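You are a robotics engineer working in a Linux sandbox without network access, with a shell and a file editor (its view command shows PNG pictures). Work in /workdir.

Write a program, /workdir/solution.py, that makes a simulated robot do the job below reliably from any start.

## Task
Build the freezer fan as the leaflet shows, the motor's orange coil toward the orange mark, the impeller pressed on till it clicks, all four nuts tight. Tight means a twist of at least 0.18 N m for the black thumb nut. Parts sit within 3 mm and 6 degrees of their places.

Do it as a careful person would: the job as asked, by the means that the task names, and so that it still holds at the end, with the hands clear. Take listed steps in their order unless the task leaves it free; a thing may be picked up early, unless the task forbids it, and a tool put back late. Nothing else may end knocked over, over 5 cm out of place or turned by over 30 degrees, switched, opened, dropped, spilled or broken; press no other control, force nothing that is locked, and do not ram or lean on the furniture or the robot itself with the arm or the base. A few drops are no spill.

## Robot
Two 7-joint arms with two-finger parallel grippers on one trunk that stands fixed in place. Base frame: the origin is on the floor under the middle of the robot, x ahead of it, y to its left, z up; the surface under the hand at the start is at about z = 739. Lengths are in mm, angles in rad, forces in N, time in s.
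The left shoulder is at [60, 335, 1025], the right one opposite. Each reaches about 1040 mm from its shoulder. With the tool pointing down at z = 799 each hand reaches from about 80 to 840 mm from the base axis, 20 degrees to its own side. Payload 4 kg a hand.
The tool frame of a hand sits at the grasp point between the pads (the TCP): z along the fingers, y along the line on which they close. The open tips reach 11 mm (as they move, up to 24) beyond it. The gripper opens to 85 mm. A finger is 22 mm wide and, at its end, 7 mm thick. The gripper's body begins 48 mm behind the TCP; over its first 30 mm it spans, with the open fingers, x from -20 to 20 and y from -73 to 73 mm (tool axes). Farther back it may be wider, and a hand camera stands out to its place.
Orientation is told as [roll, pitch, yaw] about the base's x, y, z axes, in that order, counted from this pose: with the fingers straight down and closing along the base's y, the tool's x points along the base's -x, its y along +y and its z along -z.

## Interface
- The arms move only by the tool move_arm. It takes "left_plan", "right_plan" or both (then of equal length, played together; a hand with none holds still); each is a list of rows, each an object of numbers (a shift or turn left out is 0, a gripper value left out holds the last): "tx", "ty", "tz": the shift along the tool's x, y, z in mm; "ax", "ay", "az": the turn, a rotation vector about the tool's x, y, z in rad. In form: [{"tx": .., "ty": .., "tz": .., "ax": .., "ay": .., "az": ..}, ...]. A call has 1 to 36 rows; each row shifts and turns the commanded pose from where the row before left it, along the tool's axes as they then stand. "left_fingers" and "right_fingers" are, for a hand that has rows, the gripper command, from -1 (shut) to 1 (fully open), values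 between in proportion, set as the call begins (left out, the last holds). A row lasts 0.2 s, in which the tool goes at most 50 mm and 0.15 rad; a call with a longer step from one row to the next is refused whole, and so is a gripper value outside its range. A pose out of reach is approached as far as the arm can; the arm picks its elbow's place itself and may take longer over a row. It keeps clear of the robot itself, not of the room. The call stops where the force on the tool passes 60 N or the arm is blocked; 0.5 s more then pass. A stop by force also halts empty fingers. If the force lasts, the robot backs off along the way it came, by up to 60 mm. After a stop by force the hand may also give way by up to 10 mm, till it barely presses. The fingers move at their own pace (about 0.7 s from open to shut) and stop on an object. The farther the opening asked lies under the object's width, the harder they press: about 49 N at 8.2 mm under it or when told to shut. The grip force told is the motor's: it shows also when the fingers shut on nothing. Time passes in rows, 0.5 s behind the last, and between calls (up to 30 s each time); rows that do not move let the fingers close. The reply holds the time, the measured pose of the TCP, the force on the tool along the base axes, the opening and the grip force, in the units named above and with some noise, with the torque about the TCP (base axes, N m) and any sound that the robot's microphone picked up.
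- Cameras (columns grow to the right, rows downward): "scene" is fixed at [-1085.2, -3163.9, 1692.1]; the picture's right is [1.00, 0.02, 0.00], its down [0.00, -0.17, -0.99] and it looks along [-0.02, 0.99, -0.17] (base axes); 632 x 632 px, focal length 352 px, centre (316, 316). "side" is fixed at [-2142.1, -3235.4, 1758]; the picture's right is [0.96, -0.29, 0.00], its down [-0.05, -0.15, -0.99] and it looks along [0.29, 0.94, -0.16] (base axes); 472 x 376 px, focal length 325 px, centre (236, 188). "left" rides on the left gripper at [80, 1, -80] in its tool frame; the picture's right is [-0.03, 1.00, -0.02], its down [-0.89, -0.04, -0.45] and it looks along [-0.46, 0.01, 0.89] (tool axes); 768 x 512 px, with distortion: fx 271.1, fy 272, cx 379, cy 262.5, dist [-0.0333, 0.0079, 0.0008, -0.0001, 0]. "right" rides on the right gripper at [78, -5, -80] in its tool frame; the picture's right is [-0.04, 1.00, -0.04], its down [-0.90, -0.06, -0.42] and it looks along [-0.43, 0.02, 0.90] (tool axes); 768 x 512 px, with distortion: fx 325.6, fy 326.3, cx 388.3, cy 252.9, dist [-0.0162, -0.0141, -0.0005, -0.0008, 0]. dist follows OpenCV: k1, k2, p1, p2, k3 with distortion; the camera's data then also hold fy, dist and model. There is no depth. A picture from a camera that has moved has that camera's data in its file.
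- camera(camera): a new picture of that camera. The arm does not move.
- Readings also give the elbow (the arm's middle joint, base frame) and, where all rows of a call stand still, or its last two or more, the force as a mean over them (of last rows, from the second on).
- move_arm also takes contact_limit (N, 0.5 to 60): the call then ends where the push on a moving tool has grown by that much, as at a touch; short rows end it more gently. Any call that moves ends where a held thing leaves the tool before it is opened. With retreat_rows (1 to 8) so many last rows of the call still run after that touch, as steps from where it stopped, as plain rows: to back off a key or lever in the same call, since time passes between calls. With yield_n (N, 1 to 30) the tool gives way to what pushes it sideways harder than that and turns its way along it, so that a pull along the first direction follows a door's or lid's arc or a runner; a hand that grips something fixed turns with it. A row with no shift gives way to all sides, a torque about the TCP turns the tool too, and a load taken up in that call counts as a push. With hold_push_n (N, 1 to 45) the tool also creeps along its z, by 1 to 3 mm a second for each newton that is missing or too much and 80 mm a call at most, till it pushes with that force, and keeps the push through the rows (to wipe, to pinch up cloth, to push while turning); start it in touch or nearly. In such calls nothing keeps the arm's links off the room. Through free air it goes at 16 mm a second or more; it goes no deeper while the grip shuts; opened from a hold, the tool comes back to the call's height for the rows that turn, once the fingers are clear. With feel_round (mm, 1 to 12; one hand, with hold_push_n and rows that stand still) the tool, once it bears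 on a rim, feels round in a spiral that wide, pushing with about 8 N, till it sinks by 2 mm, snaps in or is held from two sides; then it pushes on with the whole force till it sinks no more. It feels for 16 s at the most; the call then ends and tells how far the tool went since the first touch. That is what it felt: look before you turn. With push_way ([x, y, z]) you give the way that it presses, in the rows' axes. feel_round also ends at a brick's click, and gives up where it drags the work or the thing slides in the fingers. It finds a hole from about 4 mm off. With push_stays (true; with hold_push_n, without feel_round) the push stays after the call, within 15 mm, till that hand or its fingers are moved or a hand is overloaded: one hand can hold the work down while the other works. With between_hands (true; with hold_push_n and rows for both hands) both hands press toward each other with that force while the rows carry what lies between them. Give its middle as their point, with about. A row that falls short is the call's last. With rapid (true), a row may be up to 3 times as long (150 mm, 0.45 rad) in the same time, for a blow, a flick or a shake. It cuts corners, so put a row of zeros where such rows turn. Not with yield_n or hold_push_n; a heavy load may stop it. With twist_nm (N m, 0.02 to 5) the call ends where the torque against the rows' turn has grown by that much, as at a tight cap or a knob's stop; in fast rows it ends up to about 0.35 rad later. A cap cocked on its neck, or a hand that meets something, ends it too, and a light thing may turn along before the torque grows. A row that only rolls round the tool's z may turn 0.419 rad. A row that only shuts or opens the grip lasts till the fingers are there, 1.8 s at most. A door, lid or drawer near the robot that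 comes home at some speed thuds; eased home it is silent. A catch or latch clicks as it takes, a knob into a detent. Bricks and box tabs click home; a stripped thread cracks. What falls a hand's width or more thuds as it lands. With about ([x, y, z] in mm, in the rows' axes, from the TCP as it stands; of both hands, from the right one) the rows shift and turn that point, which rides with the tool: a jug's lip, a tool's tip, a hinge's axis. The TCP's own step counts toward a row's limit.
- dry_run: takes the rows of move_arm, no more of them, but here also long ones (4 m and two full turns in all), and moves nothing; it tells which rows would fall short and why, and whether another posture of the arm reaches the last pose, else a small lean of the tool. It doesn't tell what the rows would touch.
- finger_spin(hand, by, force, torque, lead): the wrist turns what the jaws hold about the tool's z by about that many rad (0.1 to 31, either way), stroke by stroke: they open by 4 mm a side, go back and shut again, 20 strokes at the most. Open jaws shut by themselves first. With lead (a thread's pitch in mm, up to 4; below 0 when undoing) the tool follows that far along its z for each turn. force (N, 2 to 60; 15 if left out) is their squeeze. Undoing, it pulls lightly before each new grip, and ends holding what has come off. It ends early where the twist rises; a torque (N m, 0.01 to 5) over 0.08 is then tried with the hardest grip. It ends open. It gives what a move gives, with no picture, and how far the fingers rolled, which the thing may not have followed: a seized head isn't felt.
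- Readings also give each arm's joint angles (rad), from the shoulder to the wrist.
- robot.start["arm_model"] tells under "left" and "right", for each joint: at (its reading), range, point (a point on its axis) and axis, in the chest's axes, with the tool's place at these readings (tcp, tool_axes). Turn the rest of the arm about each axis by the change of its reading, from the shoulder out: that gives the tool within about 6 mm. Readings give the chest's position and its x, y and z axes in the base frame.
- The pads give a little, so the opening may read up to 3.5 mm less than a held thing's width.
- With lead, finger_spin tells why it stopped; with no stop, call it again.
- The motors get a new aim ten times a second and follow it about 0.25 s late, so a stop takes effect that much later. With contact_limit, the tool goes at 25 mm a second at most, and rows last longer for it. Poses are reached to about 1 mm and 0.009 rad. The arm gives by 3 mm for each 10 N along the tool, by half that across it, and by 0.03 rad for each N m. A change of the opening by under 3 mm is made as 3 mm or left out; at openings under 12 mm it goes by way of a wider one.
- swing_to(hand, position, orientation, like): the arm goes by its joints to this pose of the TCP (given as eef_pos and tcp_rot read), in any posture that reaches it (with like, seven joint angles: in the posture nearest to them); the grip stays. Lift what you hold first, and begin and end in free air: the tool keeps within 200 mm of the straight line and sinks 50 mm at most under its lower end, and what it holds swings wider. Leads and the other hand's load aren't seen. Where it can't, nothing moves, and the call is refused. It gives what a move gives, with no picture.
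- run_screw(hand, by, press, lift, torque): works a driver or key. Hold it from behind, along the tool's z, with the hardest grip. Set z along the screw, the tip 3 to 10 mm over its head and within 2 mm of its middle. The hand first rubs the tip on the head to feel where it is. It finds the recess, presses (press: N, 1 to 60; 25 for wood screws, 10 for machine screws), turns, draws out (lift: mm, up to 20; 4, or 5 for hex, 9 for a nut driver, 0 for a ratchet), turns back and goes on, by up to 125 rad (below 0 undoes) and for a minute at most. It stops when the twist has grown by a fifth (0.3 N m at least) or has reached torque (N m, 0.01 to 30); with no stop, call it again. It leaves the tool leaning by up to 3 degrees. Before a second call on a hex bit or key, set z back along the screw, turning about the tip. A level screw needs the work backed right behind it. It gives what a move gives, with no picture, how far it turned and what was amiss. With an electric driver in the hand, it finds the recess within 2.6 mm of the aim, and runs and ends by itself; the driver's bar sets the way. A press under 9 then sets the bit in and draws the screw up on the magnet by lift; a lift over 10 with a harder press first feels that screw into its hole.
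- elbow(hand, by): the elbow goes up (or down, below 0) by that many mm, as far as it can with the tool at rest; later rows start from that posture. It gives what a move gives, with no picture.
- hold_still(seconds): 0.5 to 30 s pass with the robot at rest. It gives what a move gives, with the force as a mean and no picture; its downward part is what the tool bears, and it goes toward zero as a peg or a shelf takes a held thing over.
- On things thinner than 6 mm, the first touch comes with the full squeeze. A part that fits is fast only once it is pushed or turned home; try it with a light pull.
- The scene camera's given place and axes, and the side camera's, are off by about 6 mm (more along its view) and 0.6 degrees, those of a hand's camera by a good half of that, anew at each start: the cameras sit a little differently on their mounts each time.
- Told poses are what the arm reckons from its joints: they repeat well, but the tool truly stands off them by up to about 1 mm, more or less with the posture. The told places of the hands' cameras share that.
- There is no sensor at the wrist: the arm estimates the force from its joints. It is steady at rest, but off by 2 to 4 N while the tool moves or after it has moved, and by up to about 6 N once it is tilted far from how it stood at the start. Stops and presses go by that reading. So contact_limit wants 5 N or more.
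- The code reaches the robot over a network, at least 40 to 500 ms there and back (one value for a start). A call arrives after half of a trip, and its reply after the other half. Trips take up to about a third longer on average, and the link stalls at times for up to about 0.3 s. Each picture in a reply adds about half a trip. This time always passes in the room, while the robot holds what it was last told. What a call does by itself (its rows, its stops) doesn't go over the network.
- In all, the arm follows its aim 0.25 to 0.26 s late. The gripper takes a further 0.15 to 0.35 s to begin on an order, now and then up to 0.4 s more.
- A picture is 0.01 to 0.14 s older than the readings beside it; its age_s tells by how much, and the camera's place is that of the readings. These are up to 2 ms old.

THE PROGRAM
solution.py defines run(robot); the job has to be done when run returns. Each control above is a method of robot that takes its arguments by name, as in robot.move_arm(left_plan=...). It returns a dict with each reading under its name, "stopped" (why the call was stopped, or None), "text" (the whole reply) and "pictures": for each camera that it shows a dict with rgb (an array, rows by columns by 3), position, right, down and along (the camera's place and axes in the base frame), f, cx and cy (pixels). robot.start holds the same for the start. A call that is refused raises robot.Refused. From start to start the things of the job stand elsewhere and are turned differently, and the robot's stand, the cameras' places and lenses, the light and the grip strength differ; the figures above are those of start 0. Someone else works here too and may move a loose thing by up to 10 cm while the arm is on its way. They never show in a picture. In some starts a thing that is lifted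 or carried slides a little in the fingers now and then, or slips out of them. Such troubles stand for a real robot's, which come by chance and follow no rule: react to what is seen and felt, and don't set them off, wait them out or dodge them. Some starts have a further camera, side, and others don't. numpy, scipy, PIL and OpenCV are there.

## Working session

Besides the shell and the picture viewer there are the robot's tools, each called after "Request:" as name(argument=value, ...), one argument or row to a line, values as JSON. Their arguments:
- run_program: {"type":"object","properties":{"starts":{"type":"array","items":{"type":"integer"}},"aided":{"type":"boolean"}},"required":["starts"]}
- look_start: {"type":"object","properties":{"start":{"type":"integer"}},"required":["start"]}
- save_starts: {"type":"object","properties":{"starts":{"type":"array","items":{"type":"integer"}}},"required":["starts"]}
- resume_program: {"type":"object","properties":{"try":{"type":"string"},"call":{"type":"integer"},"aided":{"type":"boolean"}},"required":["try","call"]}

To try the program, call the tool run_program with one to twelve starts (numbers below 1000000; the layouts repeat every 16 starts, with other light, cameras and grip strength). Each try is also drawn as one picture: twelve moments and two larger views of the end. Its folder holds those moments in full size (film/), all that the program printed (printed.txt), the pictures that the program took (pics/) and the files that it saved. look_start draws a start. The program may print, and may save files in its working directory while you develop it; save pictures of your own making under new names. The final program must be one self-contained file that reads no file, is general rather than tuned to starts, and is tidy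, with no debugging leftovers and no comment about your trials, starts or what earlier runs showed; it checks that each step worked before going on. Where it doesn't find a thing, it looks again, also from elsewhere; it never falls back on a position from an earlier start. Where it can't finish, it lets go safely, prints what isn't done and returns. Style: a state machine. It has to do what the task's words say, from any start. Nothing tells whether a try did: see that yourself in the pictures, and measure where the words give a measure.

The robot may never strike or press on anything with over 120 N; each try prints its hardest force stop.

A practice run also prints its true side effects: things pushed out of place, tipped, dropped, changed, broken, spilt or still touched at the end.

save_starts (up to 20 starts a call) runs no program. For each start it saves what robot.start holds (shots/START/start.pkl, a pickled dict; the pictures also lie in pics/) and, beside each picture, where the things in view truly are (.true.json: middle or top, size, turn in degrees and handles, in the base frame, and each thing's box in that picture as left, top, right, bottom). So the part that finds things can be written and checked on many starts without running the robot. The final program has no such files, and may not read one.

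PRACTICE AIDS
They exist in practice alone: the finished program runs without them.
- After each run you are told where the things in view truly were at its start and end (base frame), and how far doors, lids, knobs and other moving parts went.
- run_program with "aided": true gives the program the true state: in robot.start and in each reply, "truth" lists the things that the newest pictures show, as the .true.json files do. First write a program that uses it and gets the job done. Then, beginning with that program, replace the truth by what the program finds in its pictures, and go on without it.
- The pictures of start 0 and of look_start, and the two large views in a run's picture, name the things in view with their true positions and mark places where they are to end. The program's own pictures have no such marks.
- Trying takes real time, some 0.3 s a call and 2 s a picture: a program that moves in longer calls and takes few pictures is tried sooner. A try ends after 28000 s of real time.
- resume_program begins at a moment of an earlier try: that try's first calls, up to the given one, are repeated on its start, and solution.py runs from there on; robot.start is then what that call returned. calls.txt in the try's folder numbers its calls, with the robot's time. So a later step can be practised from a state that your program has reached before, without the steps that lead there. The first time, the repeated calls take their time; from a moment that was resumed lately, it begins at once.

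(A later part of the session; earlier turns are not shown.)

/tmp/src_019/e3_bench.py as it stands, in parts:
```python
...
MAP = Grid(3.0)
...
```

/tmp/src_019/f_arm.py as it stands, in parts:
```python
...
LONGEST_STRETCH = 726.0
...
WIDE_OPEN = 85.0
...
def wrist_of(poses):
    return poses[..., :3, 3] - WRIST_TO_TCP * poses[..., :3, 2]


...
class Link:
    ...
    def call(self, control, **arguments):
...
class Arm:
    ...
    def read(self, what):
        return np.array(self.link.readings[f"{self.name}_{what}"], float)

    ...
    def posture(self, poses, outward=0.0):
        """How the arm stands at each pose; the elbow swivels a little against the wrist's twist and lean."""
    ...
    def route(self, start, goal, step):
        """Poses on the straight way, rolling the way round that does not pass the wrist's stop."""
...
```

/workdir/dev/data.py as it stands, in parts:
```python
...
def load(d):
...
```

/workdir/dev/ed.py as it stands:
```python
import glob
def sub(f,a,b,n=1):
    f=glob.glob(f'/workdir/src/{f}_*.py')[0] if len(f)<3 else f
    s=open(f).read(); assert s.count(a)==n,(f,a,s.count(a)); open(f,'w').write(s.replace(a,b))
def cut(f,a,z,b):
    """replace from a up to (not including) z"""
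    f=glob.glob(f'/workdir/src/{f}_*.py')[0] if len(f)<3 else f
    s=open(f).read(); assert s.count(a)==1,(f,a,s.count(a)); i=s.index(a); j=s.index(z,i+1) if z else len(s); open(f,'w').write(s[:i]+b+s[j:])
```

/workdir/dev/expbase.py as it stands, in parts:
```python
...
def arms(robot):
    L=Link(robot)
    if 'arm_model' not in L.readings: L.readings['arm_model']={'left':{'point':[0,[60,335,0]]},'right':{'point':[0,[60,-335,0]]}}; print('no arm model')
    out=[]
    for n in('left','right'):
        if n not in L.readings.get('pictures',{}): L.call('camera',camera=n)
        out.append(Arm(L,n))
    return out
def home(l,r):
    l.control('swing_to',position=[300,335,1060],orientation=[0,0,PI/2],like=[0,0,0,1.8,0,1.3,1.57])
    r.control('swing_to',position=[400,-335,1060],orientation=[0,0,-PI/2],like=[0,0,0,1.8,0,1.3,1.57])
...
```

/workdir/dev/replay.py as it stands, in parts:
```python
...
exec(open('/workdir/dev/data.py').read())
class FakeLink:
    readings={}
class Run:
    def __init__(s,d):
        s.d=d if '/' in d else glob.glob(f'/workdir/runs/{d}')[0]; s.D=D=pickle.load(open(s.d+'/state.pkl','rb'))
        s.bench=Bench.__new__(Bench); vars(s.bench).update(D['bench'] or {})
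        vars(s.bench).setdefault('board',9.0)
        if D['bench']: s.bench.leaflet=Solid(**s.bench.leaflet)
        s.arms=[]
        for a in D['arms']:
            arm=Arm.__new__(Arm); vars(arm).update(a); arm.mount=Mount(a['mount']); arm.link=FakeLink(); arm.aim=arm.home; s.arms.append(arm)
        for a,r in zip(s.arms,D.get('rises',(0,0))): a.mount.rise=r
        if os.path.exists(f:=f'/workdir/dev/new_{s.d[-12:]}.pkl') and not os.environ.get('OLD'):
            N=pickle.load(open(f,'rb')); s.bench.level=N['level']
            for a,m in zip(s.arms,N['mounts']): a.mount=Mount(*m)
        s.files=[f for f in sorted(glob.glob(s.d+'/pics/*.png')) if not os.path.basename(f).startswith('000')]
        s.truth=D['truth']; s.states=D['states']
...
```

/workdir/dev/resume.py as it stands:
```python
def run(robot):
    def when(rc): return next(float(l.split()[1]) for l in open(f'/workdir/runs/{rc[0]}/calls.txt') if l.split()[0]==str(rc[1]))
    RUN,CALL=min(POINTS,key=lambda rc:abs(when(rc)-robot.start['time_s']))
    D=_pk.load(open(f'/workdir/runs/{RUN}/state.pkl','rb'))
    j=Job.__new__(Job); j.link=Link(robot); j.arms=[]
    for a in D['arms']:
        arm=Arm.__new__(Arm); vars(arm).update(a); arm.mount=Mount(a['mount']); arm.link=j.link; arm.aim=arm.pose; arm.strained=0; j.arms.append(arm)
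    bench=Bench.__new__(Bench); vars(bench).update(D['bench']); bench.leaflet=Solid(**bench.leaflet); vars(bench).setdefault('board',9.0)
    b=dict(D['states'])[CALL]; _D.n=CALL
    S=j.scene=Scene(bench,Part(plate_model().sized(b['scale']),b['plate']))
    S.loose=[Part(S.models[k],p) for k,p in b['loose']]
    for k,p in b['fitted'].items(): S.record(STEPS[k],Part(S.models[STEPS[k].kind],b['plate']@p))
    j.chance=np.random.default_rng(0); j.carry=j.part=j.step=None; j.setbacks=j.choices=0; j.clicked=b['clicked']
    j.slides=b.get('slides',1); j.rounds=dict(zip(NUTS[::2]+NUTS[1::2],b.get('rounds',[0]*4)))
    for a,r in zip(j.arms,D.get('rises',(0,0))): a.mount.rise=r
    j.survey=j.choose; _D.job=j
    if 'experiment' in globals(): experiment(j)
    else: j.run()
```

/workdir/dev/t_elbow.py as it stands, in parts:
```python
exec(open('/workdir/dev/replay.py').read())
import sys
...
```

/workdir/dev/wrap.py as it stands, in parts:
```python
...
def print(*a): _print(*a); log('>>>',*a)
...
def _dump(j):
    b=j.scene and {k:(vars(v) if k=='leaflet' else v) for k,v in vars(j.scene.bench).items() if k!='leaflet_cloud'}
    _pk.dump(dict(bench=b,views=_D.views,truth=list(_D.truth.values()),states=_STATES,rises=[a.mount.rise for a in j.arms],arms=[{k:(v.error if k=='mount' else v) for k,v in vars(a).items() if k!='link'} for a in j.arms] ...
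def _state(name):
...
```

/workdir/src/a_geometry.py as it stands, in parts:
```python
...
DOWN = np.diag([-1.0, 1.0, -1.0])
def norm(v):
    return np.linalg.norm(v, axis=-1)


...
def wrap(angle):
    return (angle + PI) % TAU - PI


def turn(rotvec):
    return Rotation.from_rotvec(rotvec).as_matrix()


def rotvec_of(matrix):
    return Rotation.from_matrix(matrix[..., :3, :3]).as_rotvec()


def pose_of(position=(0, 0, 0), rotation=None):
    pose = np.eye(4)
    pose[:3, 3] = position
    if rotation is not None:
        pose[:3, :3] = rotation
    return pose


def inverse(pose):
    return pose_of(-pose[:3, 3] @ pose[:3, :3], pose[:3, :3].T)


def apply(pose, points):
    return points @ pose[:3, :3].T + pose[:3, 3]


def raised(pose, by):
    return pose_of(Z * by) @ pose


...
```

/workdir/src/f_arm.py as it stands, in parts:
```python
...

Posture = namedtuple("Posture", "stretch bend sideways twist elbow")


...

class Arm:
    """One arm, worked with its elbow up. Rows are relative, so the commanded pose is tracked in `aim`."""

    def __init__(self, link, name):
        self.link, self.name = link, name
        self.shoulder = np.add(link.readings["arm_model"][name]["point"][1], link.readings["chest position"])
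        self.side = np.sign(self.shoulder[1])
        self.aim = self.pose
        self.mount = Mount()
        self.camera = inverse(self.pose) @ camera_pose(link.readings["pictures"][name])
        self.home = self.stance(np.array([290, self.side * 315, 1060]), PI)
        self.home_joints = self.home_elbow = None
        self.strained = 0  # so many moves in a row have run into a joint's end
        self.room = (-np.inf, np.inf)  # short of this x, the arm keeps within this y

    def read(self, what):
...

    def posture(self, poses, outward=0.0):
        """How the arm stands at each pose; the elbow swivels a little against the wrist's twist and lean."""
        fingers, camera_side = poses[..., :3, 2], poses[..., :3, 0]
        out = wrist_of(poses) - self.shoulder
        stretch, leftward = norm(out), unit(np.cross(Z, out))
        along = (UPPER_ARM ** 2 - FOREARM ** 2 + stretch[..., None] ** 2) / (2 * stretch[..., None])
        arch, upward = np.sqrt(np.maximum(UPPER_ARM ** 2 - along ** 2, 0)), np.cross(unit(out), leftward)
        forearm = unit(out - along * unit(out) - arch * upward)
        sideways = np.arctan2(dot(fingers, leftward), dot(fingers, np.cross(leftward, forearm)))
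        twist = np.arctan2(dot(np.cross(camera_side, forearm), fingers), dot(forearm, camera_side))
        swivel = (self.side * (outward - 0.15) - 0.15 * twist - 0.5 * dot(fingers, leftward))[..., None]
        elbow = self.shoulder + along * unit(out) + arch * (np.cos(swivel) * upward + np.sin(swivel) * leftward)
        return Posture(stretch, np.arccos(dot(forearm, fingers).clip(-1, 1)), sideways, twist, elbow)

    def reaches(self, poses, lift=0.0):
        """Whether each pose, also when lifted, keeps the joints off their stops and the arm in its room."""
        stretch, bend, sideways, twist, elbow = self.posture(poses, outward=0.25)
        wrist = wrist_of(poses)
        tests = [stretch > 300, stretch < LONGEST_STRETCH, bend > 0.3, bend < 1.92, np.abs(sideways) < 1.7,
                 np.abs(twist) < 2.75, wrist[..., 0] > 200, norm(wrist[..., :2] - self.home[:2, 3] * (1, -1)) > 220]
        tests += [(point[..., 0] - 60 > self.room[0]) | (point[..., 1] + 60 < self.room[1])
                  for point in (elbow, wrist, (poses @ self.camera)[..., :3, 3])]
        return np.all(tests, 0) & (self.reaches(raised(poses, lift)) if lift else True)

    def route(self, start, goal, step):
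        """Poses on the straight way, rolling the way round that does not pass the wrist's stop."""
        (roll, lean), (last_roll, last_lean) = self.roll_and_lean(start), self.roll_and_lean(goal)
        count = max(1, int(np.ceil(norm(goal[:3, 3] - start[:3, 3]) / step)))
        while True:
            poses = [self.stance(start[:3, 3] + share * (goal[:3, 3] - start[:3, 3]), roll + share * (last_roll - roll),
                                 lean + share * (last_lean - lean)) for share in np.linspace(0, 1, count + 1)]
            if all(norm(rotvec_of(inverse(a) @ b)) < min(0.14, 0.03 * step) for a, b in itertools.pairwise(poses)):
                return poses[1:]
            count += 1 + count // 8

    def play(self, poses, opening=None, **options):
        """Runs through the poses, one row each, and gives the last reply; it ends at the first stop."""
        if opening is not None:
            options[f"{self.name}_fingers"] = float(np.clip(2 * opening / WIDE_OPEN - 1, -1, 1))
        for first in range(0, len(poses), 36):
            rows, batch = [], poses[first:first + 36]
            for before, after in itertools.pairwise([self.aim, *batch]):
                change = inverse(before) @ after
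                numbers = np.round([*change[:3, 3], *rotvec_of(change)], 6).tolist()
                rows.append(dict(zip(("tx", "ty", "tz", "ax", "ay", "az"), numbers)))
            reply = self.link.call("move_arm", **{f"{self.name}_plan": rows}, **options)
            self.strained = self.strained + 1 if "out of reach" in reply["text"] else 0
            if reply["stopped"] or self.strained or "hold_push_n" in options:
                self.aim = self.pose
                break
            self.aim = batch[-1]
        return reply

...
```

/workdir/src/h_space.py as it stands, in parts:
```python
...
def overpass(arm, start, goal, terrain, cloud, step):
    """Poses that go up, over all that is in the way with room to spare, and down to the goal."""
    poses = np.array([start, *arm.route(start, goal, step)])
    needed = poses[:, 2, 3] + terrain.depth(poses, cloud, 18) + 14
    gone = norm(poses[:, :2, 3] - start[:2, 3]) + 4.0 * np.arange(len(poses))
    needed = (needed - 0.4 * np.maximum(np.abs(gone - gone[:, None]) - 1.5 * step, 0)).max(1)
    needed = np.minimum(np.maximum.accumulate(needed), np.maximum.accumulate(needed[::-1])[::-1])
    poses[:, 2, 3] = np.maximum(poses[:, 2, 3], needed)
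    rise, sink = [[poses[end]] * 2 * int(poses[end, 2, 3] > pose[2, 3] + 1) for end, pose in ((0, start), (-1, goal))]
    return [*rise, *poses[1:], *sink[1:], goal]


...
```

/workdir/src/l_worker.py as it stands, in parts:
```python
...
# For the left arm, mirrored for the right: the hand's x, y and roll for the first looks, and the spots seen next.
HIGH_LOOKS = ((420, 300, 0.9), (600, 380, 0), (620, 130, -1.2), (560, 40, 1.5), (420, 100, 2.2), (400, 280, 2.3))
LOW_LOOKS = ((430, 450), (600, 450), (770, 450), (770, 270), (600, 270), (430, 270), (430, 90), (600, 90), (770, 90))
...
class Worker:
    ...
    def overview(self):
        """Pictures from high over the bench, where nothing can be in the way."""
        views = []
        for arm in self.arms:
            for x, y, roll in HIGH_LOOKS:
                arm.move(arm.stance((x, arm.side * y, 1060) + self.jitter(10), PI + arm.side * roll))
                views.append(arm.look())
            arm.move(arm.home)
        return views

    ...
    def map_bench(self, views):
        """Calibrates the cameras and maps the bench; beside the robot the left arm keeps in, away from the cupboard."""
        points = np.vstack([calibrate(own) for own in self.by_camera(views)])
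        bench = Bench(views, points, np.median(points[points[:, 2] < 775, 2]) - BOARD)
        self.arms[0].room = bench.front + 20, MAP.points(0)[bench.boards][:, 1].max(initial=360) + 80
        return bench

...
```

```bash
cd /workdir && python - <<'E'
import pickle,glob
d=pickle.load(open(sorted(glob.glob('shots/*/start.pkl'))[0],'rb'))
print(d['arm_model']['left'])
print(d['left_joint angles'],d['chest position'])
E
tail -12 runs/019_start256/calls.txt | cut -c1-200; grep -n "leant\|blocked" runs/019_*/log.txt | cut -c1-330
```

```text
{'at': [0.05585, 0.34854, -0.61069, 1.43274, 0.19862, 1.42349, 2.47523], 'range': [[-3.05433, 3.05433], [-2.19911, 2.19911], [-3.05433, 3.05433], [0.03491, 2.53073], [-3.05433, 3.05433], [-2.04204, 2.04204], [-3.05433, 3.05433]], 'point': [[60.0, 330.0, -128.4], [60.3, 335.4, 0.0], [132.4, 337.7, 197.7], [200.4, 328.7, 396.7], [358.6, 196.1, 367.1], [440.7, 131.1, 351.5], [440.4, 130.9, 184.0]], 'axis': [[0.0, 0.0, -1.0], [0.0558, 0.9984, 0.0], [0.341, -0.0191, 0.9399], [0.5838, 0.7879, -0.1958], [0.7767, -0.6123, -0.1478], [0.619, 0.7854, -0.0008], [-0.0014, 0.0001, -1.0]], 'slides': [False, False, False, False, False, False, False], 'tcp': [440.2, 131.0, 42.0], 'tool_axes': [[-1.0, 0.0011, 0.0014], [0.0011, 1.0, 0.0001], [-0.0014, 0.0001, -1.0]]}
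[0.056, 0.349, -0.611, 1.433, 0.199, 1.424, 2.475] [0.0, 0.1, 1024.7]
856 2749.8 s move_arm
857 2751.1 s move_arm
858 2752.3 s move_arm
859 2754.9 s move_arm
860 2756.9 s move_arm
861 2761.8 s move_arm
862 2763.1 s move_arm
863 2766.3 s move_arm
864 2766.7 s camera
865 2770.5 s move_arm
866 2770.8 s camera
867 2780.9 s move_arm
runs/019_start256/log.txt:152:[164 p66]    394.2 l move_a {'plan': 19} [290.3, 314.5, 1058.4] [-0.009, -0.003, 3.052] F [0.7, -0.3, -0.2] Mz -0.18 w 85.3 0.1 the left upper arm leant on something, up to 29 N | stops so far: 1, the hardest at 61 N (4.8s)
runs/019_start256/log.txt:153:[165 p66]    398.0 l swing_ {'position': [290.0, 315.0, 1060.0], 'orientation': [0.0, 0.0, 3.05], 'like': [-0.14, -0.18, -0.17, 1.97, -0.02, 1.35, 0.08]} [289.7, 315.1, 1060.6] [-0.004, 0.005, 3.051] F [0.7, 0.1, -0.8] Mz 0.0 w 85.3 0.0 the left upper arm leant on something, up to 19 N | stops so fa
runs/019_start257/log.txt:1218:[992 p295]    2623.7 l move_a {'plan': 19} [306.3, 294.9, 1044.8] [-0.014, 0.017, -3.109] F [1.4, 0.1, 1.4] Mz 0.17 w 36.1 0.1 the left upper arm leant on something, up to 74 N | hardest press of base, trunk or arm so far: 70 N | stops so far: 1 | stopped in row 18 (left hand): the arm was blocked 
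runs/019_start257/log.txt:1219:[992 p295] >>> tighten: the left arm stopped on its way: stopped in row 18 (left hand): the arm was blocked (upper arm on something outside); the commanded pose is now the measured one
runs/019_start260/log.txt:566:[478 p192]    1119.6 l move_a {'plan': 8, 'fingers': 1.0} [614.0, 426.5, 962.0] [-0.218, -0.004, 2.51] F [1.1, 1.2, 1.2] Mz 0.0 w 85.2 0.0 the left upper arm leant on something, up to 17 N | stops so far: 1 | stopped in row 8 (left hand): the arm was blocked; the commanded pose is now the measured o
runs/019_start260/log.txt:567:[478 p192] >>> search: the left arm stopped on its way: stopped in row 8 (left hand): the arm was blocked; the commanded pose is now the measured one
runs/019_start260/log.txt:569:[479 p192]    1123.4 l move_a {'plan': 15, 'fingers': 1.0} [577.7, -37.2, 909.8] [-0.002, -0.001, 2.511] F [-0.6, 0.8, -0.5] Mz -0.02 w 85.2 0.0 the left upper arm leant on something, up to 6 N | stops so far: 1 (2.2s)
runs/019_start260/log.txt:603:[511 p208]    1207.4 l move_a {'plan': 6, 'fingers': 1.0} [570.0, 471.9, 961.4] [-0.091, 0.045, -1.391] F [0.6, 0.9, -1.3] Mz -0.05 w 85.2 0.1 the left upper arm leant on something, up to 29 N | stops so far: 2 | stopped in row 5 (left hand): the arm was blocked; the commanded pose is now the measur
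runs/019_start260/log.txt:604:[511 p208] >>> search: the left arm stopped on its way: stopped in row 5 (left hand): the arm was blocked; the commanded pose is now the measured one
runs/019_start260/log.txt:606:[512 p208]    1211.4 l move_a {'plan': 16, 'fingers': 1.0} [579.1, -53.4, 908.0] [-0.002, 0.006, -1.426] F [-1.2, 0.6, -1.0] Mz -0.04 w 85.2 0.1 the left upper arm leant on something, up to 12 N | stops so far: 2 (2.2s)
```

```bash
cd /workdir && python dev/t_elbow.py '019*' 2>&1 | cut -c1-200; python dev/t_elbow.py '018*' 2>&1 | cut -c1-200; cat dev/data.py | head -40
```

```text
019_start256 [390. 450.] yaw 0 room [434. 440.] sw -0.51..0.62 err [-0.13  0.05  0.24  0.48  0.52] elbow gap 55 (pic 2) wrist gap 89
019_start257 [307. 517.] yaw -351 room [368. 487.] sw -0.96..0.95 err [-0.57  0.02  0.35  0.51  0.97] elbow gap 72 (pic 80) wrist gap 165
019_start259 [361. 564.] yaw 1 room [404. 475.] sw -0.74..0.56 err [-0.15  0.02  0.14  0.33  0.52] elbow gap 167 (pic 2) wrist gap 190
019_start260 [409. 496.] yaw 4 room [464. 440.] sw -0.46..0.97 err [-0.02  0.14  0.38  0.68  0.89] elbow gap 63 (pic 156) wrist gap 143
019_start261 [272. 594.] yaw 6 room [332. 556.] sw -0.26..0.64 err [-0.19 -0.09  0.3   0.46  0.52] elbow gap 179 (pic 51) wrist gap 150
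019_start262 [357. 563.] yaw -348 room [428. 520.] sw -0.66..0.69 err [-0.23 -0.04  0.21  0.45  0.67] elbow gap 90 (pic 46) wrist gap 143
019_start263 [360. 630.] yaw -1 room [386. 556.] sw -0.50..0.96 err [-0.19  0.14  0.48  0.64  0.72] elbow gap 96 (pic 65) wrist gap 145
019_start265 [391. 534.] yaw 2 room [437. 454.] sw -0.43..0.72 err [-0.01  0.16  0.45  0.58  0.61] elbow gap 89 (pic 64) wrist gap 160
019_start266 [377. 630.] yaw 5 room [434. 538.] sw -0.62..0.94 err [-0.24  0.06  0.3   0.51  0.66] elbow gap 124 (pic 300) wrist gap 182
019_start267 [398. 654.] yaw -350 room [470. 589.] sw -0.29..0.51 err [-0.2  -0.16  0.02  0.5   0.51] elbow gap 235 (pic 2) wrist gap 195
019_start268 [329. 601.] yaw 1 room [371. 526.] sw -0.31..1.01 err [-0.2   0.07  0.42  0.66  0.8 ] elbow gap 118 (pic 103) wrist gap 179
019_start270 [378. 515.] yaw 2 room [431. 445.] sw -0.73..0.59 err [-0.12  0.03  0.18  0.32  0.53] elbow gap 115 (pic 2) wrist gap 149
018_start164 [409. 496.] yaw 4 room [464. 440.] sw -0.44..0.69 err [0.01 0.13 0.31 0.53 0.61] elbow gap 92 (pic 2) wrist gap 152
018_start165 [272. 594.] yaw 6 room [335. 553.] sw -0.47..0.61 err [-0.19  0.07  0.31  0.48  0.61] elbow gap 93 (pic 92) wrist gap 201
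018_start168 [500. 527.] yaw -1 room [536. 448.] sw -0.41..1.06 err [-0.04  0.18  0.45  0.76  0.89] elbow gap 109 (pic 106) wrist gap 165
018_start171 [398. 654.] yaw -350 room [470. 592.] sw -0.72..0.89 err [-0.15 -0.01  0.3   0.52  0.77] elbow gap 104 (pic 60) wrist gap 185
018_start173 [245. 609.] yaw 7 room [308. 568.] sw -0.42..0.57 err [-0.2   0.08  0.29  0.49  0.62] elbow gap 126 (pic 215) wrist gap 207
018_start177 [307. 516.] yaw 8 room [371. 487.] sw -0.49..0.58 err [-0.16  0.02  0.21  0.42  0.51] elbow gap 102 (pic 62) wrist gap 163
018_start178 [340. 657.] yaw 7 room [401. 592.] sw -0.42..0.78 err [-0.21  0.13  0.37  0.61  0.7 ] elbow gap 73 (pic 113) wrist gap 154
018_start179 [361. 564.] yaw 1 room [407. 472.] sw -0.45..0.88 err [-0.06  0.28  0.43  0.57  0.67] elbow gap 103 (pic 159) wrist gap 187
018_start182 [357. 563.] yaw -348 room [428. 520.] sw -0.46..0.58 err [-0.22  0.11  0.27  0.4   0.54] elbow gap 93 (pic 108) wrist gap 144
018_start191 [229. 566.] yaw -350 room [299. 532.] sw -0.35..1.12 err [-0.18  0.12  0.4   0.78  1.02] elbow gap 105 (pic 99) wrist gap 194
import glob,json,pickle,os,time,sys
from PIL import Image
exec(compile(''.join(open(f).read() for f in sorted(glob.glob('/workdir/src/*.py'))),'SRC','exec'))
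np.set_printoptions(precision=2,suppress=True,linewidth=200)
KEYS={'plate':'base plate','cushion':'cushion','fan motor':'motor','ring':'drip ring','impeller':'impeller','spacer':'spacer','shroud':'shroud','fan guard':'guard','nut':'nut'}
def kind(t):
    for k,v in KEYS.items():
        if t['name'].endswith(k): return v
def load(d):
    META,T=pickle.load(open(f'{d}/meta.pkl','rb'))
    fs=[f for f in sorted(glob.glob(f'{d}/pics/*.png')) if not os.path.basename(f).startswith('000')]
    V=[]; MT={'left':Mount(),'right':Mount()}
    for m,f in zip(META,fs):
        assert m['hand'] in f
        c=json.load(open(f[:-4]+'.json')); c['rgb']=np.array(Image.open(f).convert('RGB'))
        v=View(c,MT[m['hand']],m['pose'],m['tool'],m['opening']); v.meta=m; v.tag=m['tag']; v.hand=m['hand']; v.file=f; V.append(v)
    return V,T
FULL=[d for d in sorted(glob.glob('/workdir/runs/01[12]_start*')) if len(glob.glob(d+'/pics/*.png'))>60]
def save(ims,cols,out='/tmp/m.jpg'):
    h=max(i.shape[0] for i in ims); w=max(i.shape[1] for i in ims); W=np.zeros((h*-(-len(ims)//cols),w*cols,3),np.uint8)
    for k,i in enumerate(ims): W[h*(k//cols):h*(k//cols)+i.shape[0],w*(k%cols):w*(k%cols)+i.shape[1]]=i if i.ndim==3 else i[...,None]
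    Image.fromarray(W).save(out,quality=90)
MK={m.name:m for m in (f() for f in(plate_model,cushion_model,motor_model,ring_model,impeller_model,spacer_model,shroud_model,guard_model,nut_model))}
def true_part(t,scale):
    k=kind(t); m=MK[k].sized(scale); ya=np.radians(t['yaw']+(6 if k=='impeller' else 0)); c=np.array(t['centre'],float)
    if t['tilt']>45: 
        R=turn(Z*ya)@turn(Y*PI/2); return Part(m,pose_of(c-R@(Z*m.cloud[:,2].max()/2),R))
    p=pose_of((*c[:2],c[2]-m.cloud[:,2].max()/2),turn(Z*ya))
    return Part(m,p@pose_of((0,8.5*scale*(k=='motor'),0)))
def overlay(part,v,others=(),size=300,text=''):
    P=part.outline(v.eye)[0][part.visible(v,others)]; uv=v.project(P)
    if len(uv)<8: return np.zeros((size,size,3),np.uint8)
    _,_,o,c=edge_terms(part,v,others,5); W=(np.minimum(2.5*c,1)*np.exp(-.5*o**2)).max(1)
    c=(uv.min(0)+uv.max(0))/2;k=size*.8/np.ptp(uv,axis=0).max();M=np.array([[k,0,size/2-k*c[0]],[0,k,size/2-k*c[1]]])
    im=cv2.warpAffine((255*(v.rgb/255)**.75).astype(np.uint8),M,(size,size),flags=cv2.INTER_CUBIC)
    for p,w in zip((uv-c)*k+size/2,W): cv2.circle(im,tuple(np.round(p).astype(int)),1,(0,255,0) if w>.5 else (255,0,255),-1)
    cv2.putText(im,text,(3,12),0,.45,(255,255,0),1)
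    return im
```

```bash
cd /workdir && cp -r src /tmp/src_020 && python - <<'E'
exec(open('dev/ed.py').read())
sub('f','''Posture = namedtuple("Posture", "stretch bend sideways twist elbow")
''','''LEAST_ROOM = 440.0  # so far to the left of the robot's middle there is room in any case

Posture = namedtuple("Posture", "stretch bend sideways twist elbow")
''')
sub('f','''class Arm:
''','''class Linkage:
    """An arm's seven joints, as the robot describes them."""

    def __init__(self, model, chest):
        self.points, self.axes, self.angles = np.add(model["point"], chest), np.array(model["axis"]), model["at"]
        self.tool = pose_of(np.add(model["tcp"], chest), np.transpose(model["tool_axes"]))

    def at(self, angles):
        """A point on each joint's axis, the axes' directions and the tool's pose."""
        change, points, axes = pose_of(), [], []
        for point, axis, angle in zip(self.points, self.axes, angles - self.angles):
            points.append(apply(change, point))
            axes.append(change[:3, :3] @ axis)
            change = change @ pose_of(point, turn(axis * angle)) @ pose_of(-point)
        return np.array(points), np.array(axes), change @ self.tool

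    def elbows(self, angles, poses):
        """Where the elbow will be at each pose, as the arm follows them with the least turn of its joints."""
        path = []
        for pose in np.repeat(poses, 2, 0):
            points, axes, tool = self.at(angles)
            off = np.r_[pose[:3, 3] - tool[:3, 3], rotvec_of(pose @ inverse(tool))]
            angles = angles + off @ np.linalg.pinv(np.hstack([np.cross(axes, tool[:3, 3] - points), axes]))
            path.append(points[3])
        return np.array(path[1::2])


class Arm:
''')
sub('f','''        self.shoulder = np.add(link.readings["arm_model"][name]["point"][1], link.readings["chest position"])
''','''        self.linkage = Linkage(link.readings["arm_model"][name], link.readings["chest position"])
        self.shoulder = self.linkage.points[1]
''')
sub('f','''        self.room = (-np.inf, np.inf)  # short of this x, the arm keeps within this y
''','''        self.room = (np.inf, LEAST_ROOM)  # the cupboard lies short of this x and beyond this y
''')
sub('f','def posture(self, poses, outward=0.0):','def posture(self, poses):')
sub('f','swivel = (self.side * (outward - 0.15) - 0.15 * twist','swivel = (-0.15 * (self.side + twist)')
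cut('f','    def reaches(self','    def route(self','''    def trespass(self, poses):
        """By how much the wrist, the fingers or the camera are too far left, toward the cupboard."""
        front, side = self.room
        hand = [point[..., 1] + size - np.maximum(point[..., 0] - size - front, 0)
                for point, size in ((poses[..., :3, 3], 70), ((poses @ self.camera)[..., :3, 3], 55))]
        return np.max([wrist_of(poses)[..., 1] + 90, *hand], 0) - side

    def reaches(self, poses, lift=0.0):
        """Whether each pose, also when lifted, keeps the joints off their stops and the arm in its room."""
        stretch, bend, sideways, twist, _ = self.posture(poses)
        wrist = wrist_of(poses)
        tests = [stretch > 300, stretch < LONGEST_STRETCH, bend > 0.3, bend < 1.92, np.abs(sideways) < 1.7,
                 np.abs(twist) < 2.75, wrist[..., 0] > 200, norm(wrist[..., :2] - self.home[:2, 3] * (1, -1)) > 220,
                 self.trespass(poses) < 0]
        return np.all(tests, 0) & (self.reaches(raised(poses, lift)) if lift else True)

''')
cut('f','    def play(self','            for before, after in itertools.pairwise([self.aim','''    def clear_rows(self, poses):
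        """How many of the poses can be run through before the elbow strays toward the cupboard."""
        limit = max(self.room[1] - 75, self.read("elbow")[1] + 8)
        return np.argmax([*(self.linkage.elbows(self.read("joint angles"), poses)[:, 1] > limit), True])

    def next_batch(self, poses):
        """As many of the poses as one call can take; if the elbow is about to stray, it is raised first."""
        poses = poses[:36]
        if self.clear_rows(poses) == len(poses):
            return poses
        self.link.call("elbow", hand=self.name, by=300)
        return poses[:max(self.clear_rows(poses), 3)]

    def play(self, poses, opening=None, **options):
        """Runs through the poses, one row each, and gives the last reply; it ends at the first stop."""
        if opening is not None:
            options[f"{self.name}_fingers"] = float(np.clip(2 * opening / WIDE_OPEN - 1, -1, 1))
        while poses:
            rows, batch = [], self.next_batch(poses)
''')
sub('f','''            self.aim = batch[-1]
''','''            self.aim, poses = batch[-1], poses[len(batch):]
''')
sub('h','''    poses = np.array([start, *arm.route(start, goal, step)])
''','''    poses = np.array([start, *arm.route(start, goal, step)])
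    poses[1:-1, 1, 3] -= np.maximum(arm.trespass(poses[1:-1]), 0)
''')
sub('l','(600, 380, 0)','(600, 335, 0)')
sub('l','''        self.arms[0].room = bench.front + 20, MAP.points(0)[bench.boards][:, 1].max(initial=360) + 80
''','''        for arm in self.arms:
            arm.room = bench.front + 20, (MAP.points(0)[bench.boards][:, 1] + 80).max(initial=LEAST_ROOM)
''')
sub('l','Calibrates the cameras and maps the bench; beside the robot the left arm keeps in, away from the cupboard.','Calibrates the cameras and maps the bench; the cupboard stands short of it, and left of its boards.')
sub('/workdir/dev/wrap.py',"if k!='link'}","if k not in('link','linkage')}")
sub('/workdir/dev/resume.py',"arm.strained=0;","arm.strained=0; arm.linkage=Linkage(_S0['arm_model'][arm.name],_S0['chest position']);")
sub('/workdir/dev/resume.py',"def run(robot):","_S0=_pk.load(open('/workdir/shots/0/start.pkl','rb'))\ndef run(robot):")
sub('/workdir/dev/replay.py',"arm.aim=arm.home;","arm.aim=arm.home; arm.linkage=Linkage(_S0['arm_model'][arm.name],_S0['chest position']);")
sub('/workdir/dev/replay.py',"class FakeLink:","_S0=pickle.load(open('/workdir/shots/0/start.pkl','rb'))\nclass FakeLink:")
E
ls shots | tr '\n' ' '; python - <<'E'
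exec(open('/workdir/dev/replay.py').read())
for f in sorted(glob.glob('/workdir/shots/*/start.pkl')):
    d=pickle.load(open(f,'rb'))
    o=[]
    for h in('left','right'):
        L=Linkage(d['arm_model'][h],d['chest position'])
        p=pose_of(d[h+'_eef_pos'],Rotation.from_euler('xyz',d[h+'_tcp_rot']).as_matrix()@DOWN)
        P,A,T=L.at(np.array(d[h+'_joint angles']))
        o+=[norm(T[:3,3]-p[:3,3]).round(1),norm(rotvec_of(inverse(T)@p)).round(3),norm(P[3]-d[h+'_elbow']).round(1),d[h+'_tcp_rot'],d[h+'_eef_pos'][1],d[h+'_elbow'][1]]
    print(f.split('/')[-2],*o)
E
```

```text
0 1 10 100 1006 11 12 13 14 15 16 19 2 20 22 24 3 31 32 38 4 5 5000 6 7 77777 8 9 999999 0 0.5 0.001 0.9 [0.0, 0.002, -0.002] 130.8 329.1 0.4 0.0 0.4 [0.0, 0.0, 0.0] -191.8 -404.1
1 0.4 0.002 1.0 [-0.002, 0.0, -0.002] 177.5 383.1 0.5 0.002 0.9 [0.0, 0.0, -0.001] -176.9 -352.0
10 0.5 0.003 0.4 [0.0, 0.0, 0.0] 371.8 253.0 0.4 0.001 0.5 [0.0, -0.002, -0.002] -85.1 -285.1
100 0.5 0.002 0.3 [0.0, 0.0, 0.0] 192.7 337.9 0.5 0.002 0.6 [-0.002, 0.0, 0.0] -162.0 -350.0
1006 0.2 0.002 0.9 [-0.002, -0.002, 0.0] 294.7 414.0 0.3 0.001 0.6 [0.0, 0.0, 0.0] -185.0 -374.9
11 0.3 0.001 0.9 [0.0, 0.0, 0.0] 492.7 314.0 0.9 0.003 0.4 [0.0, 0.0, 0.0] -27.9 -250.8
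12 0.1 0.002 0.3 [0.002, 0.0, 0.0] 348.4 531.0 0.7 0.002 0.7 [0.0, 0.0, 0.0] -86.5 -287.9
13 0.7 0.002 0.4 [0.0, 0.0, 0.0] 194.3 383.0 0.5 0.002 0.7 [0.0, 0.0, 0.0] -186.1 -380.1
14 0.8 0.002 0.6 [0.0, -0.002, 0.0] 281.6 353.9 0.4 0.001 0.4 [0.0, 0.0, -0.002] -159.3 -341.0
15 0.6 0.001 0.6 [0.0, 0.0, 0.0] 285.1 359.0 0.5 0.001 0.6 [0.0, 0.0, 0.0] -140.8 -337.1
16 0.4 0.001 0.4 [-0.002, -0.002, 0.002] 172.7 379.9 0.5 0.001 0.2 [0.004, 0.002, -0.003] -185.1 -353.1
19 0.7 0.003 0.5 [0.0, 0.0, 0.0] 383.6 260.9 0.6 0.001 0.9 [0.0, 0.0, 0.0] -145.7 -341.3
2 0.8 0.001 1.0 [-0.002, -0.002, 0.0] 400.4 239.0 0.5 0.001 0.6 [0.004, -0.002, -0.004] -38.6 -261.9
20 0.5 0.001 0.5 [0.0, 0.0, 0.002] 215.1 348.1 0.8 0.001 0.4 [0.0, 0.0, 0.0] -181.2 -397.9
22 0.6 0.002 0.6 [0.0, 0.0, 0.0] 282.2 452.9 0.4 0.001 0.5 [0.0, 0.004, 0.002] -89.2 -287.1
24 0.4 0.002 0.8 [0.0, 0.0, 0.0] 253.0 475.9 0.8 0.002 0.8 [0.0, 0.0, 0.0] -115.3 -317.0
3 0.3 0.003 0.9 [-0.002, -0.002, 0.002] 284.0 484.0 0.8 0.002 1.1 [0.0, 0.0, 0.0] -101.0 -302.8
31 0.2 0.0 0.4 [0.0, 0.0, 0.0] 260.4 349.0 0.7 0.001 0.9 [0.0, 0.0, 0.0] -143.8 -326.9
32 0.3 0.002 0.1 [0.0, 0.0, -0.002] 128.6 323.0 0.3 0.002 0.7 [0.002, -0.001, 0.0] -203.4 -387.9
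38 0.3 0.001 0.6 [0.0, -0.002, 0.0] 272.1 438.0 0.6 0.001 0.5 [0.0, 0.0, -0.002] -67.4 -267.0
4 0.5 0.001 0.4 [-0.002, 0.002, -0.002] 217.2 338.1 0.5 0.002 0.9 [0.0, 0.0, 0.002] -103.4 -297.8
5 0.6 0.002 0.5 [0.0, -0.002, 0.0] 428.8 290.1 0.8 0.003 1.0 [0.0, 0.0, 0.0] -20.2 -242.1
5000 0.4 0.002 0.3 [0.0, 0.0, 0.002] 227.2 385.0 0.1 0.001 0.5 [0.0, 0.0, 0.0] -197.4 -419.9
6 0.6 0.002 0.1 [0.0, 0.0, 0.0] 404.0 246.9 1.0 0.003 0.2 [0.0, 0.0, 0.0] -104.8 -316.0
7 0.4 0.003 0.4 [0.002, -0.002, -0.002] 477.5 284.2 0.8 0.003 0.3 [0.0, 0.0, 0.0] -20.4 -243.0
77777 0.5 0.002 0.7 [0.0, -0.001, 0.0] 268.6 399.1 0.7 0.004 0.6 [0.002, 0.0, -0.002] -232.5 -426.0
8 0.2 0.002 0.5 [0.0, -0.004, 0.002] 253.6 445.1 0.7 0.002 1.1 [0.0, 0.0, 0.002] -173.6 -360.9
9 0.4 0.001 0.9 [0.0, -0.002, 0.002] 234.9 464.0 0.5 0.002 0.8 [0.0, 0.0, 0.0] -156.8 -341.0
999999 0.5 0.001 0.9 [0.0, 0.0, 0.0] 261.0 344.0 0.3 0.001 0.4 [0.0, 0.0, 0.002] -125.3 -313.1
```

```bash
cd /workdir && grep -h " finger " runs/019_*/log.txt runs/020_*/log.txt runs/018_*/log.txt| sed 's/.* w [0-9.]* [0-9.-]* //; s/[0-9][0-9.]*/N/g' | sort | uniq -c | sort -rn | cut -c1-400; grep -h " finger " runs/020_*/log.txt | cut -c1-420; grep -h ">>>" runs/019_start266/log.txt | tail -30
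```

```text
    149 fingers rolled: N | strokes: N (Ns)
     89 fingers rolled: N | strokes: N | stopped: the twist at the wrist rose to the torque asked for (Ns)
     12 head pan, tilt: [N, N] | fingers rolled: N | strokes: N (Ns)
      8 stops so far: N, the hardest at N N | fingers rolled: N | strokes: N (Ns)
      4 stops so far: N, the hardest at N N | fingers rolled: N | strokes: N | stopped: the twist at the wrist rose to the torque asked for (Ns)
      4 head pan, tilt: [N, N] | fingers rolled: N | strokes: N | stopped: the twist at the wrist rose to the torque asked for (Ns)
      2 fingers rolled: N | strokes: N | stopped: the jaws are shut, and hold nothing (Ns)
      1 fingers rolled: N | strokes: N | stopped: the grip shut on nothing (Ns)
[463 p2]    1223.3 r finger {'by': 12.57, 'lead': 1, 'torque': 0.05} [560.2, -46.8, 858.6] [-0.009, -0.011, 0.515] F [-0.7, -0.6, 0.1] Mz -0.32 w 35.9 0.1 fingers rolled: 12.566 | strokes: 5 (130.2s)
[465 p3]    1294.6 r finger {'by': 12.57, 'lead': 1, 'torque': 0.05} [560.1, -46.5, 857.2] [-0.014, -0.003, 0.506] F [-0.5, 0.2, 0.7] Mz -0.18 w 35.9 0.0 fingers rolled: 12.566 | strokes: 5 (170.0s)
[467 p4]    1365.5 r finger {'by': 12.57, 'lead': 1, 'torque': 0.05} [560.6, -46.3, 855.4] [-0.017, 0.002, 0.496] F [-0.8, 0.3, 1.0] Mz -0.19 w 35.9 0.0 fingers rolled: 12.566 | strokes: 5 (169.7s)
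[469 p5]    1405.0 r finger {'by': 12.57, 'lead': 1, 'torque': 0.05} [560.3, -46.4, 855.1] [0.019, 0.01, -3.109] F [-1.0, -1.1, -0.2] Mz -0.13 w 35.9 0.1 fingers rolled: 3.543 | strokes: 4 | stopped: the twist at the wrist rose to the torque asked for (83.1s)
[471 p6]    1417.4 r finger {'by': 3, 'torque': 0.1} [560.4, -46.5, 855.2] [0.016, 0.01, 2.981] F [0.1, -0.2, 1.3] Mz -0.06 w 35.9 0.0 fingers rolled: 0.035 | strokes: 2 | stopped: the twist at the wrist rose to the torque asked for (27.9s)
[473 p7]    1430.5 r finger {'by': 3, 'torque': 0.15} [560.5, -46.5, 855.4] [0.012, 0.011, 2.745] F [-0.4, -0.7, 0.4] Mz -0.28 w 35.9 0.0 fingers rolled: 0.192 | strokes: 2 | stopped: the twist at the wrist rose to the torque asked for (37.9s)
[475 p8]    1443.2 r finger {'by': 3, 'torque': 0.2} [560.4, -46.5, 855.5] [0.01, 0.009, 2.698] F [0.4, -0.7, 0.4] Mz -0.23 w 35.9 0.1 fingers rolled: 0.035 | strokes: 2 | stopped: the twist at the wrist rose to the torque asked for (35.6s)
[477 p9]    1455.5 r finger {'by': 3, 'torque': 0.25} [560.2, -46.4, 855.5] [0.011, 0.007, 2.574] F [-0.5, -0.9, 0.9] Mz -0.35 w 35.9 0.0 fingers rolled: 0.035 | strokes: 2 | stopped: the twist at the wrist rose to the torque asked for (33.9s)
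[479 p10]    1467.8 r finger {'by': 3, 'torque': 0.3} [560.6, -46.7, 855.7] [0.007, 0.007, 2.459] F [-0.2, -0.9, -0.1] Mz -0.15 w 35.9 0.0 fingers rolled: 0.017 | strokes: 2 | stopped: the twist at the wrist rose to the torque asked for (33.0s)
[481 p11]    1497.9 r finger {'by': 3, 'torque': 0.4} [561.3, -47.3, 856.1] [0.009, -0.005, 2.62] F [0.5, -0.7, 0.6] Mz -0.22 w 36.3 0.1 fingers rolled: 3.002 | strokes: 4 (81.6s)
[483 p12]    1526.9 r finger {'by': 3, 'torque': 0.5} [559.9, -46.4, 856.9] [0.009, -0.004, 2.11] F [-0.9, -0.6, 0.3] Mz -0.23 w 37.4 0.1 fingers rolled: 2.286 | strokes: 4 | stopped: the twist at the wrist rose to the torque asked for (69.9s)
[485 p13]    1547.6 r finger {'by': 3, 'torque': 0.7} [560.3, -46.1, 857.4] [0.007, 0.004, 1.208] F [-1.0, -0.1, 0.9] Mz -0.22 w 36.6 0.1 fingers rolled: 3.002 | strokes: 3 (50.3s)
[544 p179] >>> nut run down
[589 p183] >>> tighten: a nut has borne only 0.18 N m
[616 p191] >>> nut run down
[663 p196] >>> tighten: a nut has borne only 0.16 N m
[690 p204] >>> nut run down
[737 p209] >>> tighten: a nut has borne only 0.10 N m
[764 p217] >>> nut run down
[810 p222] >>> tighten: a nut has borne only 0.20 N m
[837 p230] >>> nut run down
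[884 p235] >>> tighten: a nut has borne only 0.14 N m
[911 p243] >>> nut run down
[958 p248] >>> nut tightened with about 0.25 N m
[1003 p252] >>> tighten: a nut has borne only 0.12 N m
[1030 p260] >>> nut run down
[1075 p265] >>> tighten: a nut has borne only 0.06 N m
[1102 p273] >>> nut run down
[1148 p278] >>> tighten: a nut has borne only 0.10 N m
[1175 p286] >>> nut run down
[1222 p291] >>> tighten: a nut has borne only 0.15 N m
[1249 p299] >>> nut run down
[1294 p304] >>> tighten: a nut has borne only 0.07 N m
[1321 p312] >>> nut run down
[1367 p317] >>> tighten: a nut has borne only 0.11 N m
[1394 p325] >>> nut run down
[1441 p330] >>> tighten: a nut has borne only 0.18 N m
[1468 p338] >>> nut run down
[1513 p343] >>> tighten: a nut has borne only 0.17 N m
[1540 p351] >>> nut run down
[1586 p356] >>> tighten: a nut has borne only 0.22 N m
[1594 p359] >>> Not done: 3 x nut not tight
```

```bash
cd /workdir && cat dev/seg.sh; dev/seg.sh 019_start270 552 600 230
```

```text
#!/bin/bash
# seg.sh run firstcall lastcall [width] : full log between two calls
awk -v a=$2 -v b=$3 '/^\[/{n=substr($1,2)+0} n>=a&&n<=b' /workdir/runs/$1/log.txt | grep -v "== choose\|== plan" | sed -E "s/ +/ /g; s/\[ /[/g; s/ \]/]/g; s/move_a //; s/\{'plan': /{/; s/'contact_limit'/cl/; s/'fingers'/f/; s/stopped in row/row/; s/, / /g; s/ \([0-9.]+s\)$//; s/'push_way': \[[^]]*\]//; s/ \((left|right) hand\)//; s/ sim [0-9].*//" | cut -c1-${4:-210}
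[552 p204] track: True [595.6 -84.3 738.5] y-129.8 t0.1 s=0.57 TRUTH d=[0.5 -1.2 0.5] y-130.0 t0
[552 p204] seated: nut True off [-0. -0. -0.2] y-4.6 t0.1 s=0.51 TRUTH d=[0.8 -0.7 0.4] y163.0 t0
[552 p204] >>> nut fitted
[552 p204] == inspect
[553 p204] 1146.6 r {14 f: 1.0} [528.7 -419.4 824.6] [0.007 0.0 1.763] F [1.3 0.6 -0.3] Mz 0.05 w 85.0 0.1
[555 p205] 1150.5 r {16 f: 1.0} [512.2 -419.0 823.4] [0.209 -0.065 -2.824] F [1.9 0.7 -0.9] Mz -0.1 w 85.0 0.0
[557 p206] 1154.4 r {16 f: 1.0} [515.2 -452.8 822.1] [0.216 -0.04 -1.091] F [0.8 0.2 -0.5] Mz -0.01 w 85.0 0.0
[558 p207] identify: nut [527.1 -433.4 747.7] y-6.7 t0.0 moved 0.8 s=0.69 TRUTH d=[0.1 -0.4 -0.] y43.0 t0
[558 p207] plan_carry: right cost 0.47 seat True w25.8 load [0. 0. 16.2] lean [0. 0.09] to [680.9 -76.5 839.5] y-69.8 t0.1
[558 p207] == pick
[559 p207] 1160.3 r {19 f: -0.16} [526.8 -433.8 797.7] [0.003 -0.002 3.023] F [1.3 0.7 1.7] Mz 0.14 w 36.0 0.0
[561 p208] 1161.4 r {2} [526.8 -433.8 798.0] [0.003 -0.002 3.023] F [1.2 0.7 1.6] Mz 0.13 w 35.7 0.1
[562 p208] 1164.0 r {10 cl: 7.0} [526.5 -433.1 772.3] [-0.005 -0.002 3.025] F [1.8 -0.2 0.4] Mz 0.19 w 35.7 0.1
[563 p208] 1166.3 r {5 f: -0.6} [526.5 -433.0 772.4] [-0.005 -0.002 3.025] F [1.9 -0.4 0.3] Mz 0.19 w 25.2 91.3
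[563 p208] == bring
[564 p208] 1171.9 r {25} [678.8 -76.6 905.6] [-0.005 0.002 -2.789] F [1.2 -1.1 -0.7] Mz 0.06 w 25.2 83.0
[565 p209] track: True [594.9 -84. 738.3] y-129.9 t0.0 s=0.59 TRUTH d=[-0. -0.9 0.3] y-130.0 t0
[565 p209] in_hand: shift [4.73 -0.59 5.07] turn [-0.14 -9.46 -0.43] s=0.19 TRUTH d=[4.3 1.8 -42.8] y65.0 t1
[565 p209] line_up: off [3.1 2.12 36.66]
[566 p209] 1174.4 r {4} [672.5 -79.7 890.0] [-0.005 0.162 -2.794] F [1.5 0.1 0.6] Mz 0.0 w 25.2 82.8
[567 p210] track: True [595.2 -84. 738.5] y-129.8 t0.0 s=0.53 TRUTH d=[0.2 -1.1 0.5] y-130.0 t0
[567 p210] in_hand: shift [0.17 -0.17 0.03] turn [-0. -0.03 -0.02] s=0.17 TRUTH d=[10.4 4.1 -41.4] y65.0 t9
[567 p210] line_up: off [-0.27 0.38 22.03]
[567 p210] == insert
[568 p210] 1176.4 r {2} [672.3 -79.5 882.6] [-0.005 0.161 -2.794] F [1.7 0.5 0.7] Mz 0.13 w 25.2 82.3
[569 p210] 1179.0 r {10 cl: 7.0} [672.8 -79.3 869.8] [-0.002 0.17 -2.803] F [0.9 -1.6 2.0] Mz 0.15 w 25.2 82.1 row 10: TOUCH
[570 p210] 1181.6 r {5 f: -0.16} [672.8 -79.4 869.6] [-0.002 0.168 -2.803] F [2.1 -0.2 -0.3] Mz 0.01 w 37.1 0.1
[570 p210] == check
[571 p210] 1182.6 r {2} [672.7 -79.7 890.6] [-0.002 0.17 -2.803] F [2.3 -0.6 -0.8] Mz 0.13 w 37.1 0.1
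[572 p210] 1185.4 r {7 f: 1.0} [678.9 -72.1 951.1] [0.002 0.0 -2.74] F [1.9 0.2 -1.4] Mz 0.02 w 85.0 0.1
[574 p211] 1188.5 r {12 f: 1.0} [633.5 -90.0 939.4] [0.427 0.126 -1.527] F [1.5 0.6 0.5] Mz 0.11 w 85.0 0.1
[575 p212] track: True [595.1 -84.3 738.1] y-129.8 t0.1 s=0.61 TRUTH d=[0.2 -1.3 0.1] y-130.0 t0
[575 p212] seated: nut False off [0.2 -3.1 0.6] y0.8 t1.9 s=0.14 TRUTH d=[89.9 -76.6 0.9] y163.0 t0
[575 p212] >>> check: the nut does not sit in its place
[575 p212] == recover
[576 p212] 1192.1 r {7 f: 1.0} [590.2 -84.8 895.4] [0.0 0.003 -1.533] F [2.2 -0.2 2.6] Mz 0.03 w 85.0 0.1
[578 p213] 1196.3 r {18 f: 1.0} [597.2 -102.3 895.2] [-0.194 -0.096 2.7] F [1.4 -0.6 -0.9] Mz -0.01 w 85.0 0.1
[580 p214] 1199.8 r {14 f: 1.0} [579.0 -78.5 894.5] [-0.22 0.009 1.323] F [0.7 -1.0 1.0] Mz 0.13 w 85.0 0.1
[581 p215] track: True [595.3 -84.3 738.5] y-129.8 t0.1 s=0.56 TRUTH d=[0.4 -1.1 0.5] y-130.0 t0
[581 p215] == inspect
[582 p215] 1202.9 r {6 f: 1.0} [689.7 -63.8 917.9] [-0.003 0.0 1.201] F [0.5 -1.0 -0.3] Mz 0.01 w 85.0 0.0
[584 p216] 1207.8 r {21 f: 1.0} [658.1 -65.8 915.7] [0.22 0.026 -2.646] F [3.1 0.6 -0.7] Mz -0.06 w 85.0 0.0
[586 p217] 1210.8 r {12 f: 1.0} [649.1 -98.3 907.4] [0.431 0.129 -1.526] F [1.8 -0.7 0.2] Mz -0.02 w 85.0 0.0
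[587 p218] identify: nut [684.2 -77.9 746.2] y-6.5 t0.0 moved 95.1 s=0.41 TRUTH d=[24.2 37.1 0.5] y-112.0 t180
[587 p218] plan_carry: NONE
[587 p218] >>> plan: there is no way to grip the nut
[587 p218] == recover
[588 p218] 1216.0 r {6 f: 1.0} [590.5 -84.5 896.4] [0.002 -0.002 -1.53] F [2.4 -0.8 -1.2] Mz 0.06 w 85.0 0.1
[590 p219] 1220.2 r {18 f: 1.0} [598.0 -102.8 894.9] [-0.204 -0.095 2.704] F [1.9 0.7 -0.4] Mz 0.02 w 85.0 0.0
[592 p220] 1223.7 r {14 f: 1.0} [578.8 -78.4 894.3] [-0.218 0.019 1.323] F [1.4 -1.6 -0.6] Mz 0.06 w 85.0 0.0
[593 p221] track: True [595.4 -84.2 738.5] y-129.8 t0.1 s=0.56 TRUTH d=[0.5 -1.1 0.5] y-130.0 t0
[593 p221] == inspect
[594 p221] 1226.4 r {5 f: 1.0} [684.5 -91.6 887.6] [0.004 -0.002 1.189] F [0.9 0.4 -0.7] Mz 0.01 w 85.0 0.0
[596 p222] 1231.9 r {24 f: 1.0} [688.7 -65.4 887.4] [0.003 -0.002 -2.363] F [1.7 -1.4 1.0] Mz 0.1 w 85.0 0.1
[598 p223] 1236.3 r {19 f: 1.0} [654.4 -55.8 883.7] [-0.129 -0.176 -0.298] F [1.1 1.0 0.8] Mz -0.06 w 85.0 0.0
[599 p224] identify: nut NONE [684.2 -77.9 746.2] y-6.5 t0.0 TRUTH d=[24.2 37.1 0.5] y-112.0 t180
[599 p224] >>> inspect: the nut is not where it was seen
[599 p224] == recover
[600 p224] 1240.5 r {6 f: 1.0} [594.1 -88.4 896.1] [0.004 0.0 -0.365] F [2.9 -1.0 -1.6] Mz 0.14 w 85.0 0.1
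```

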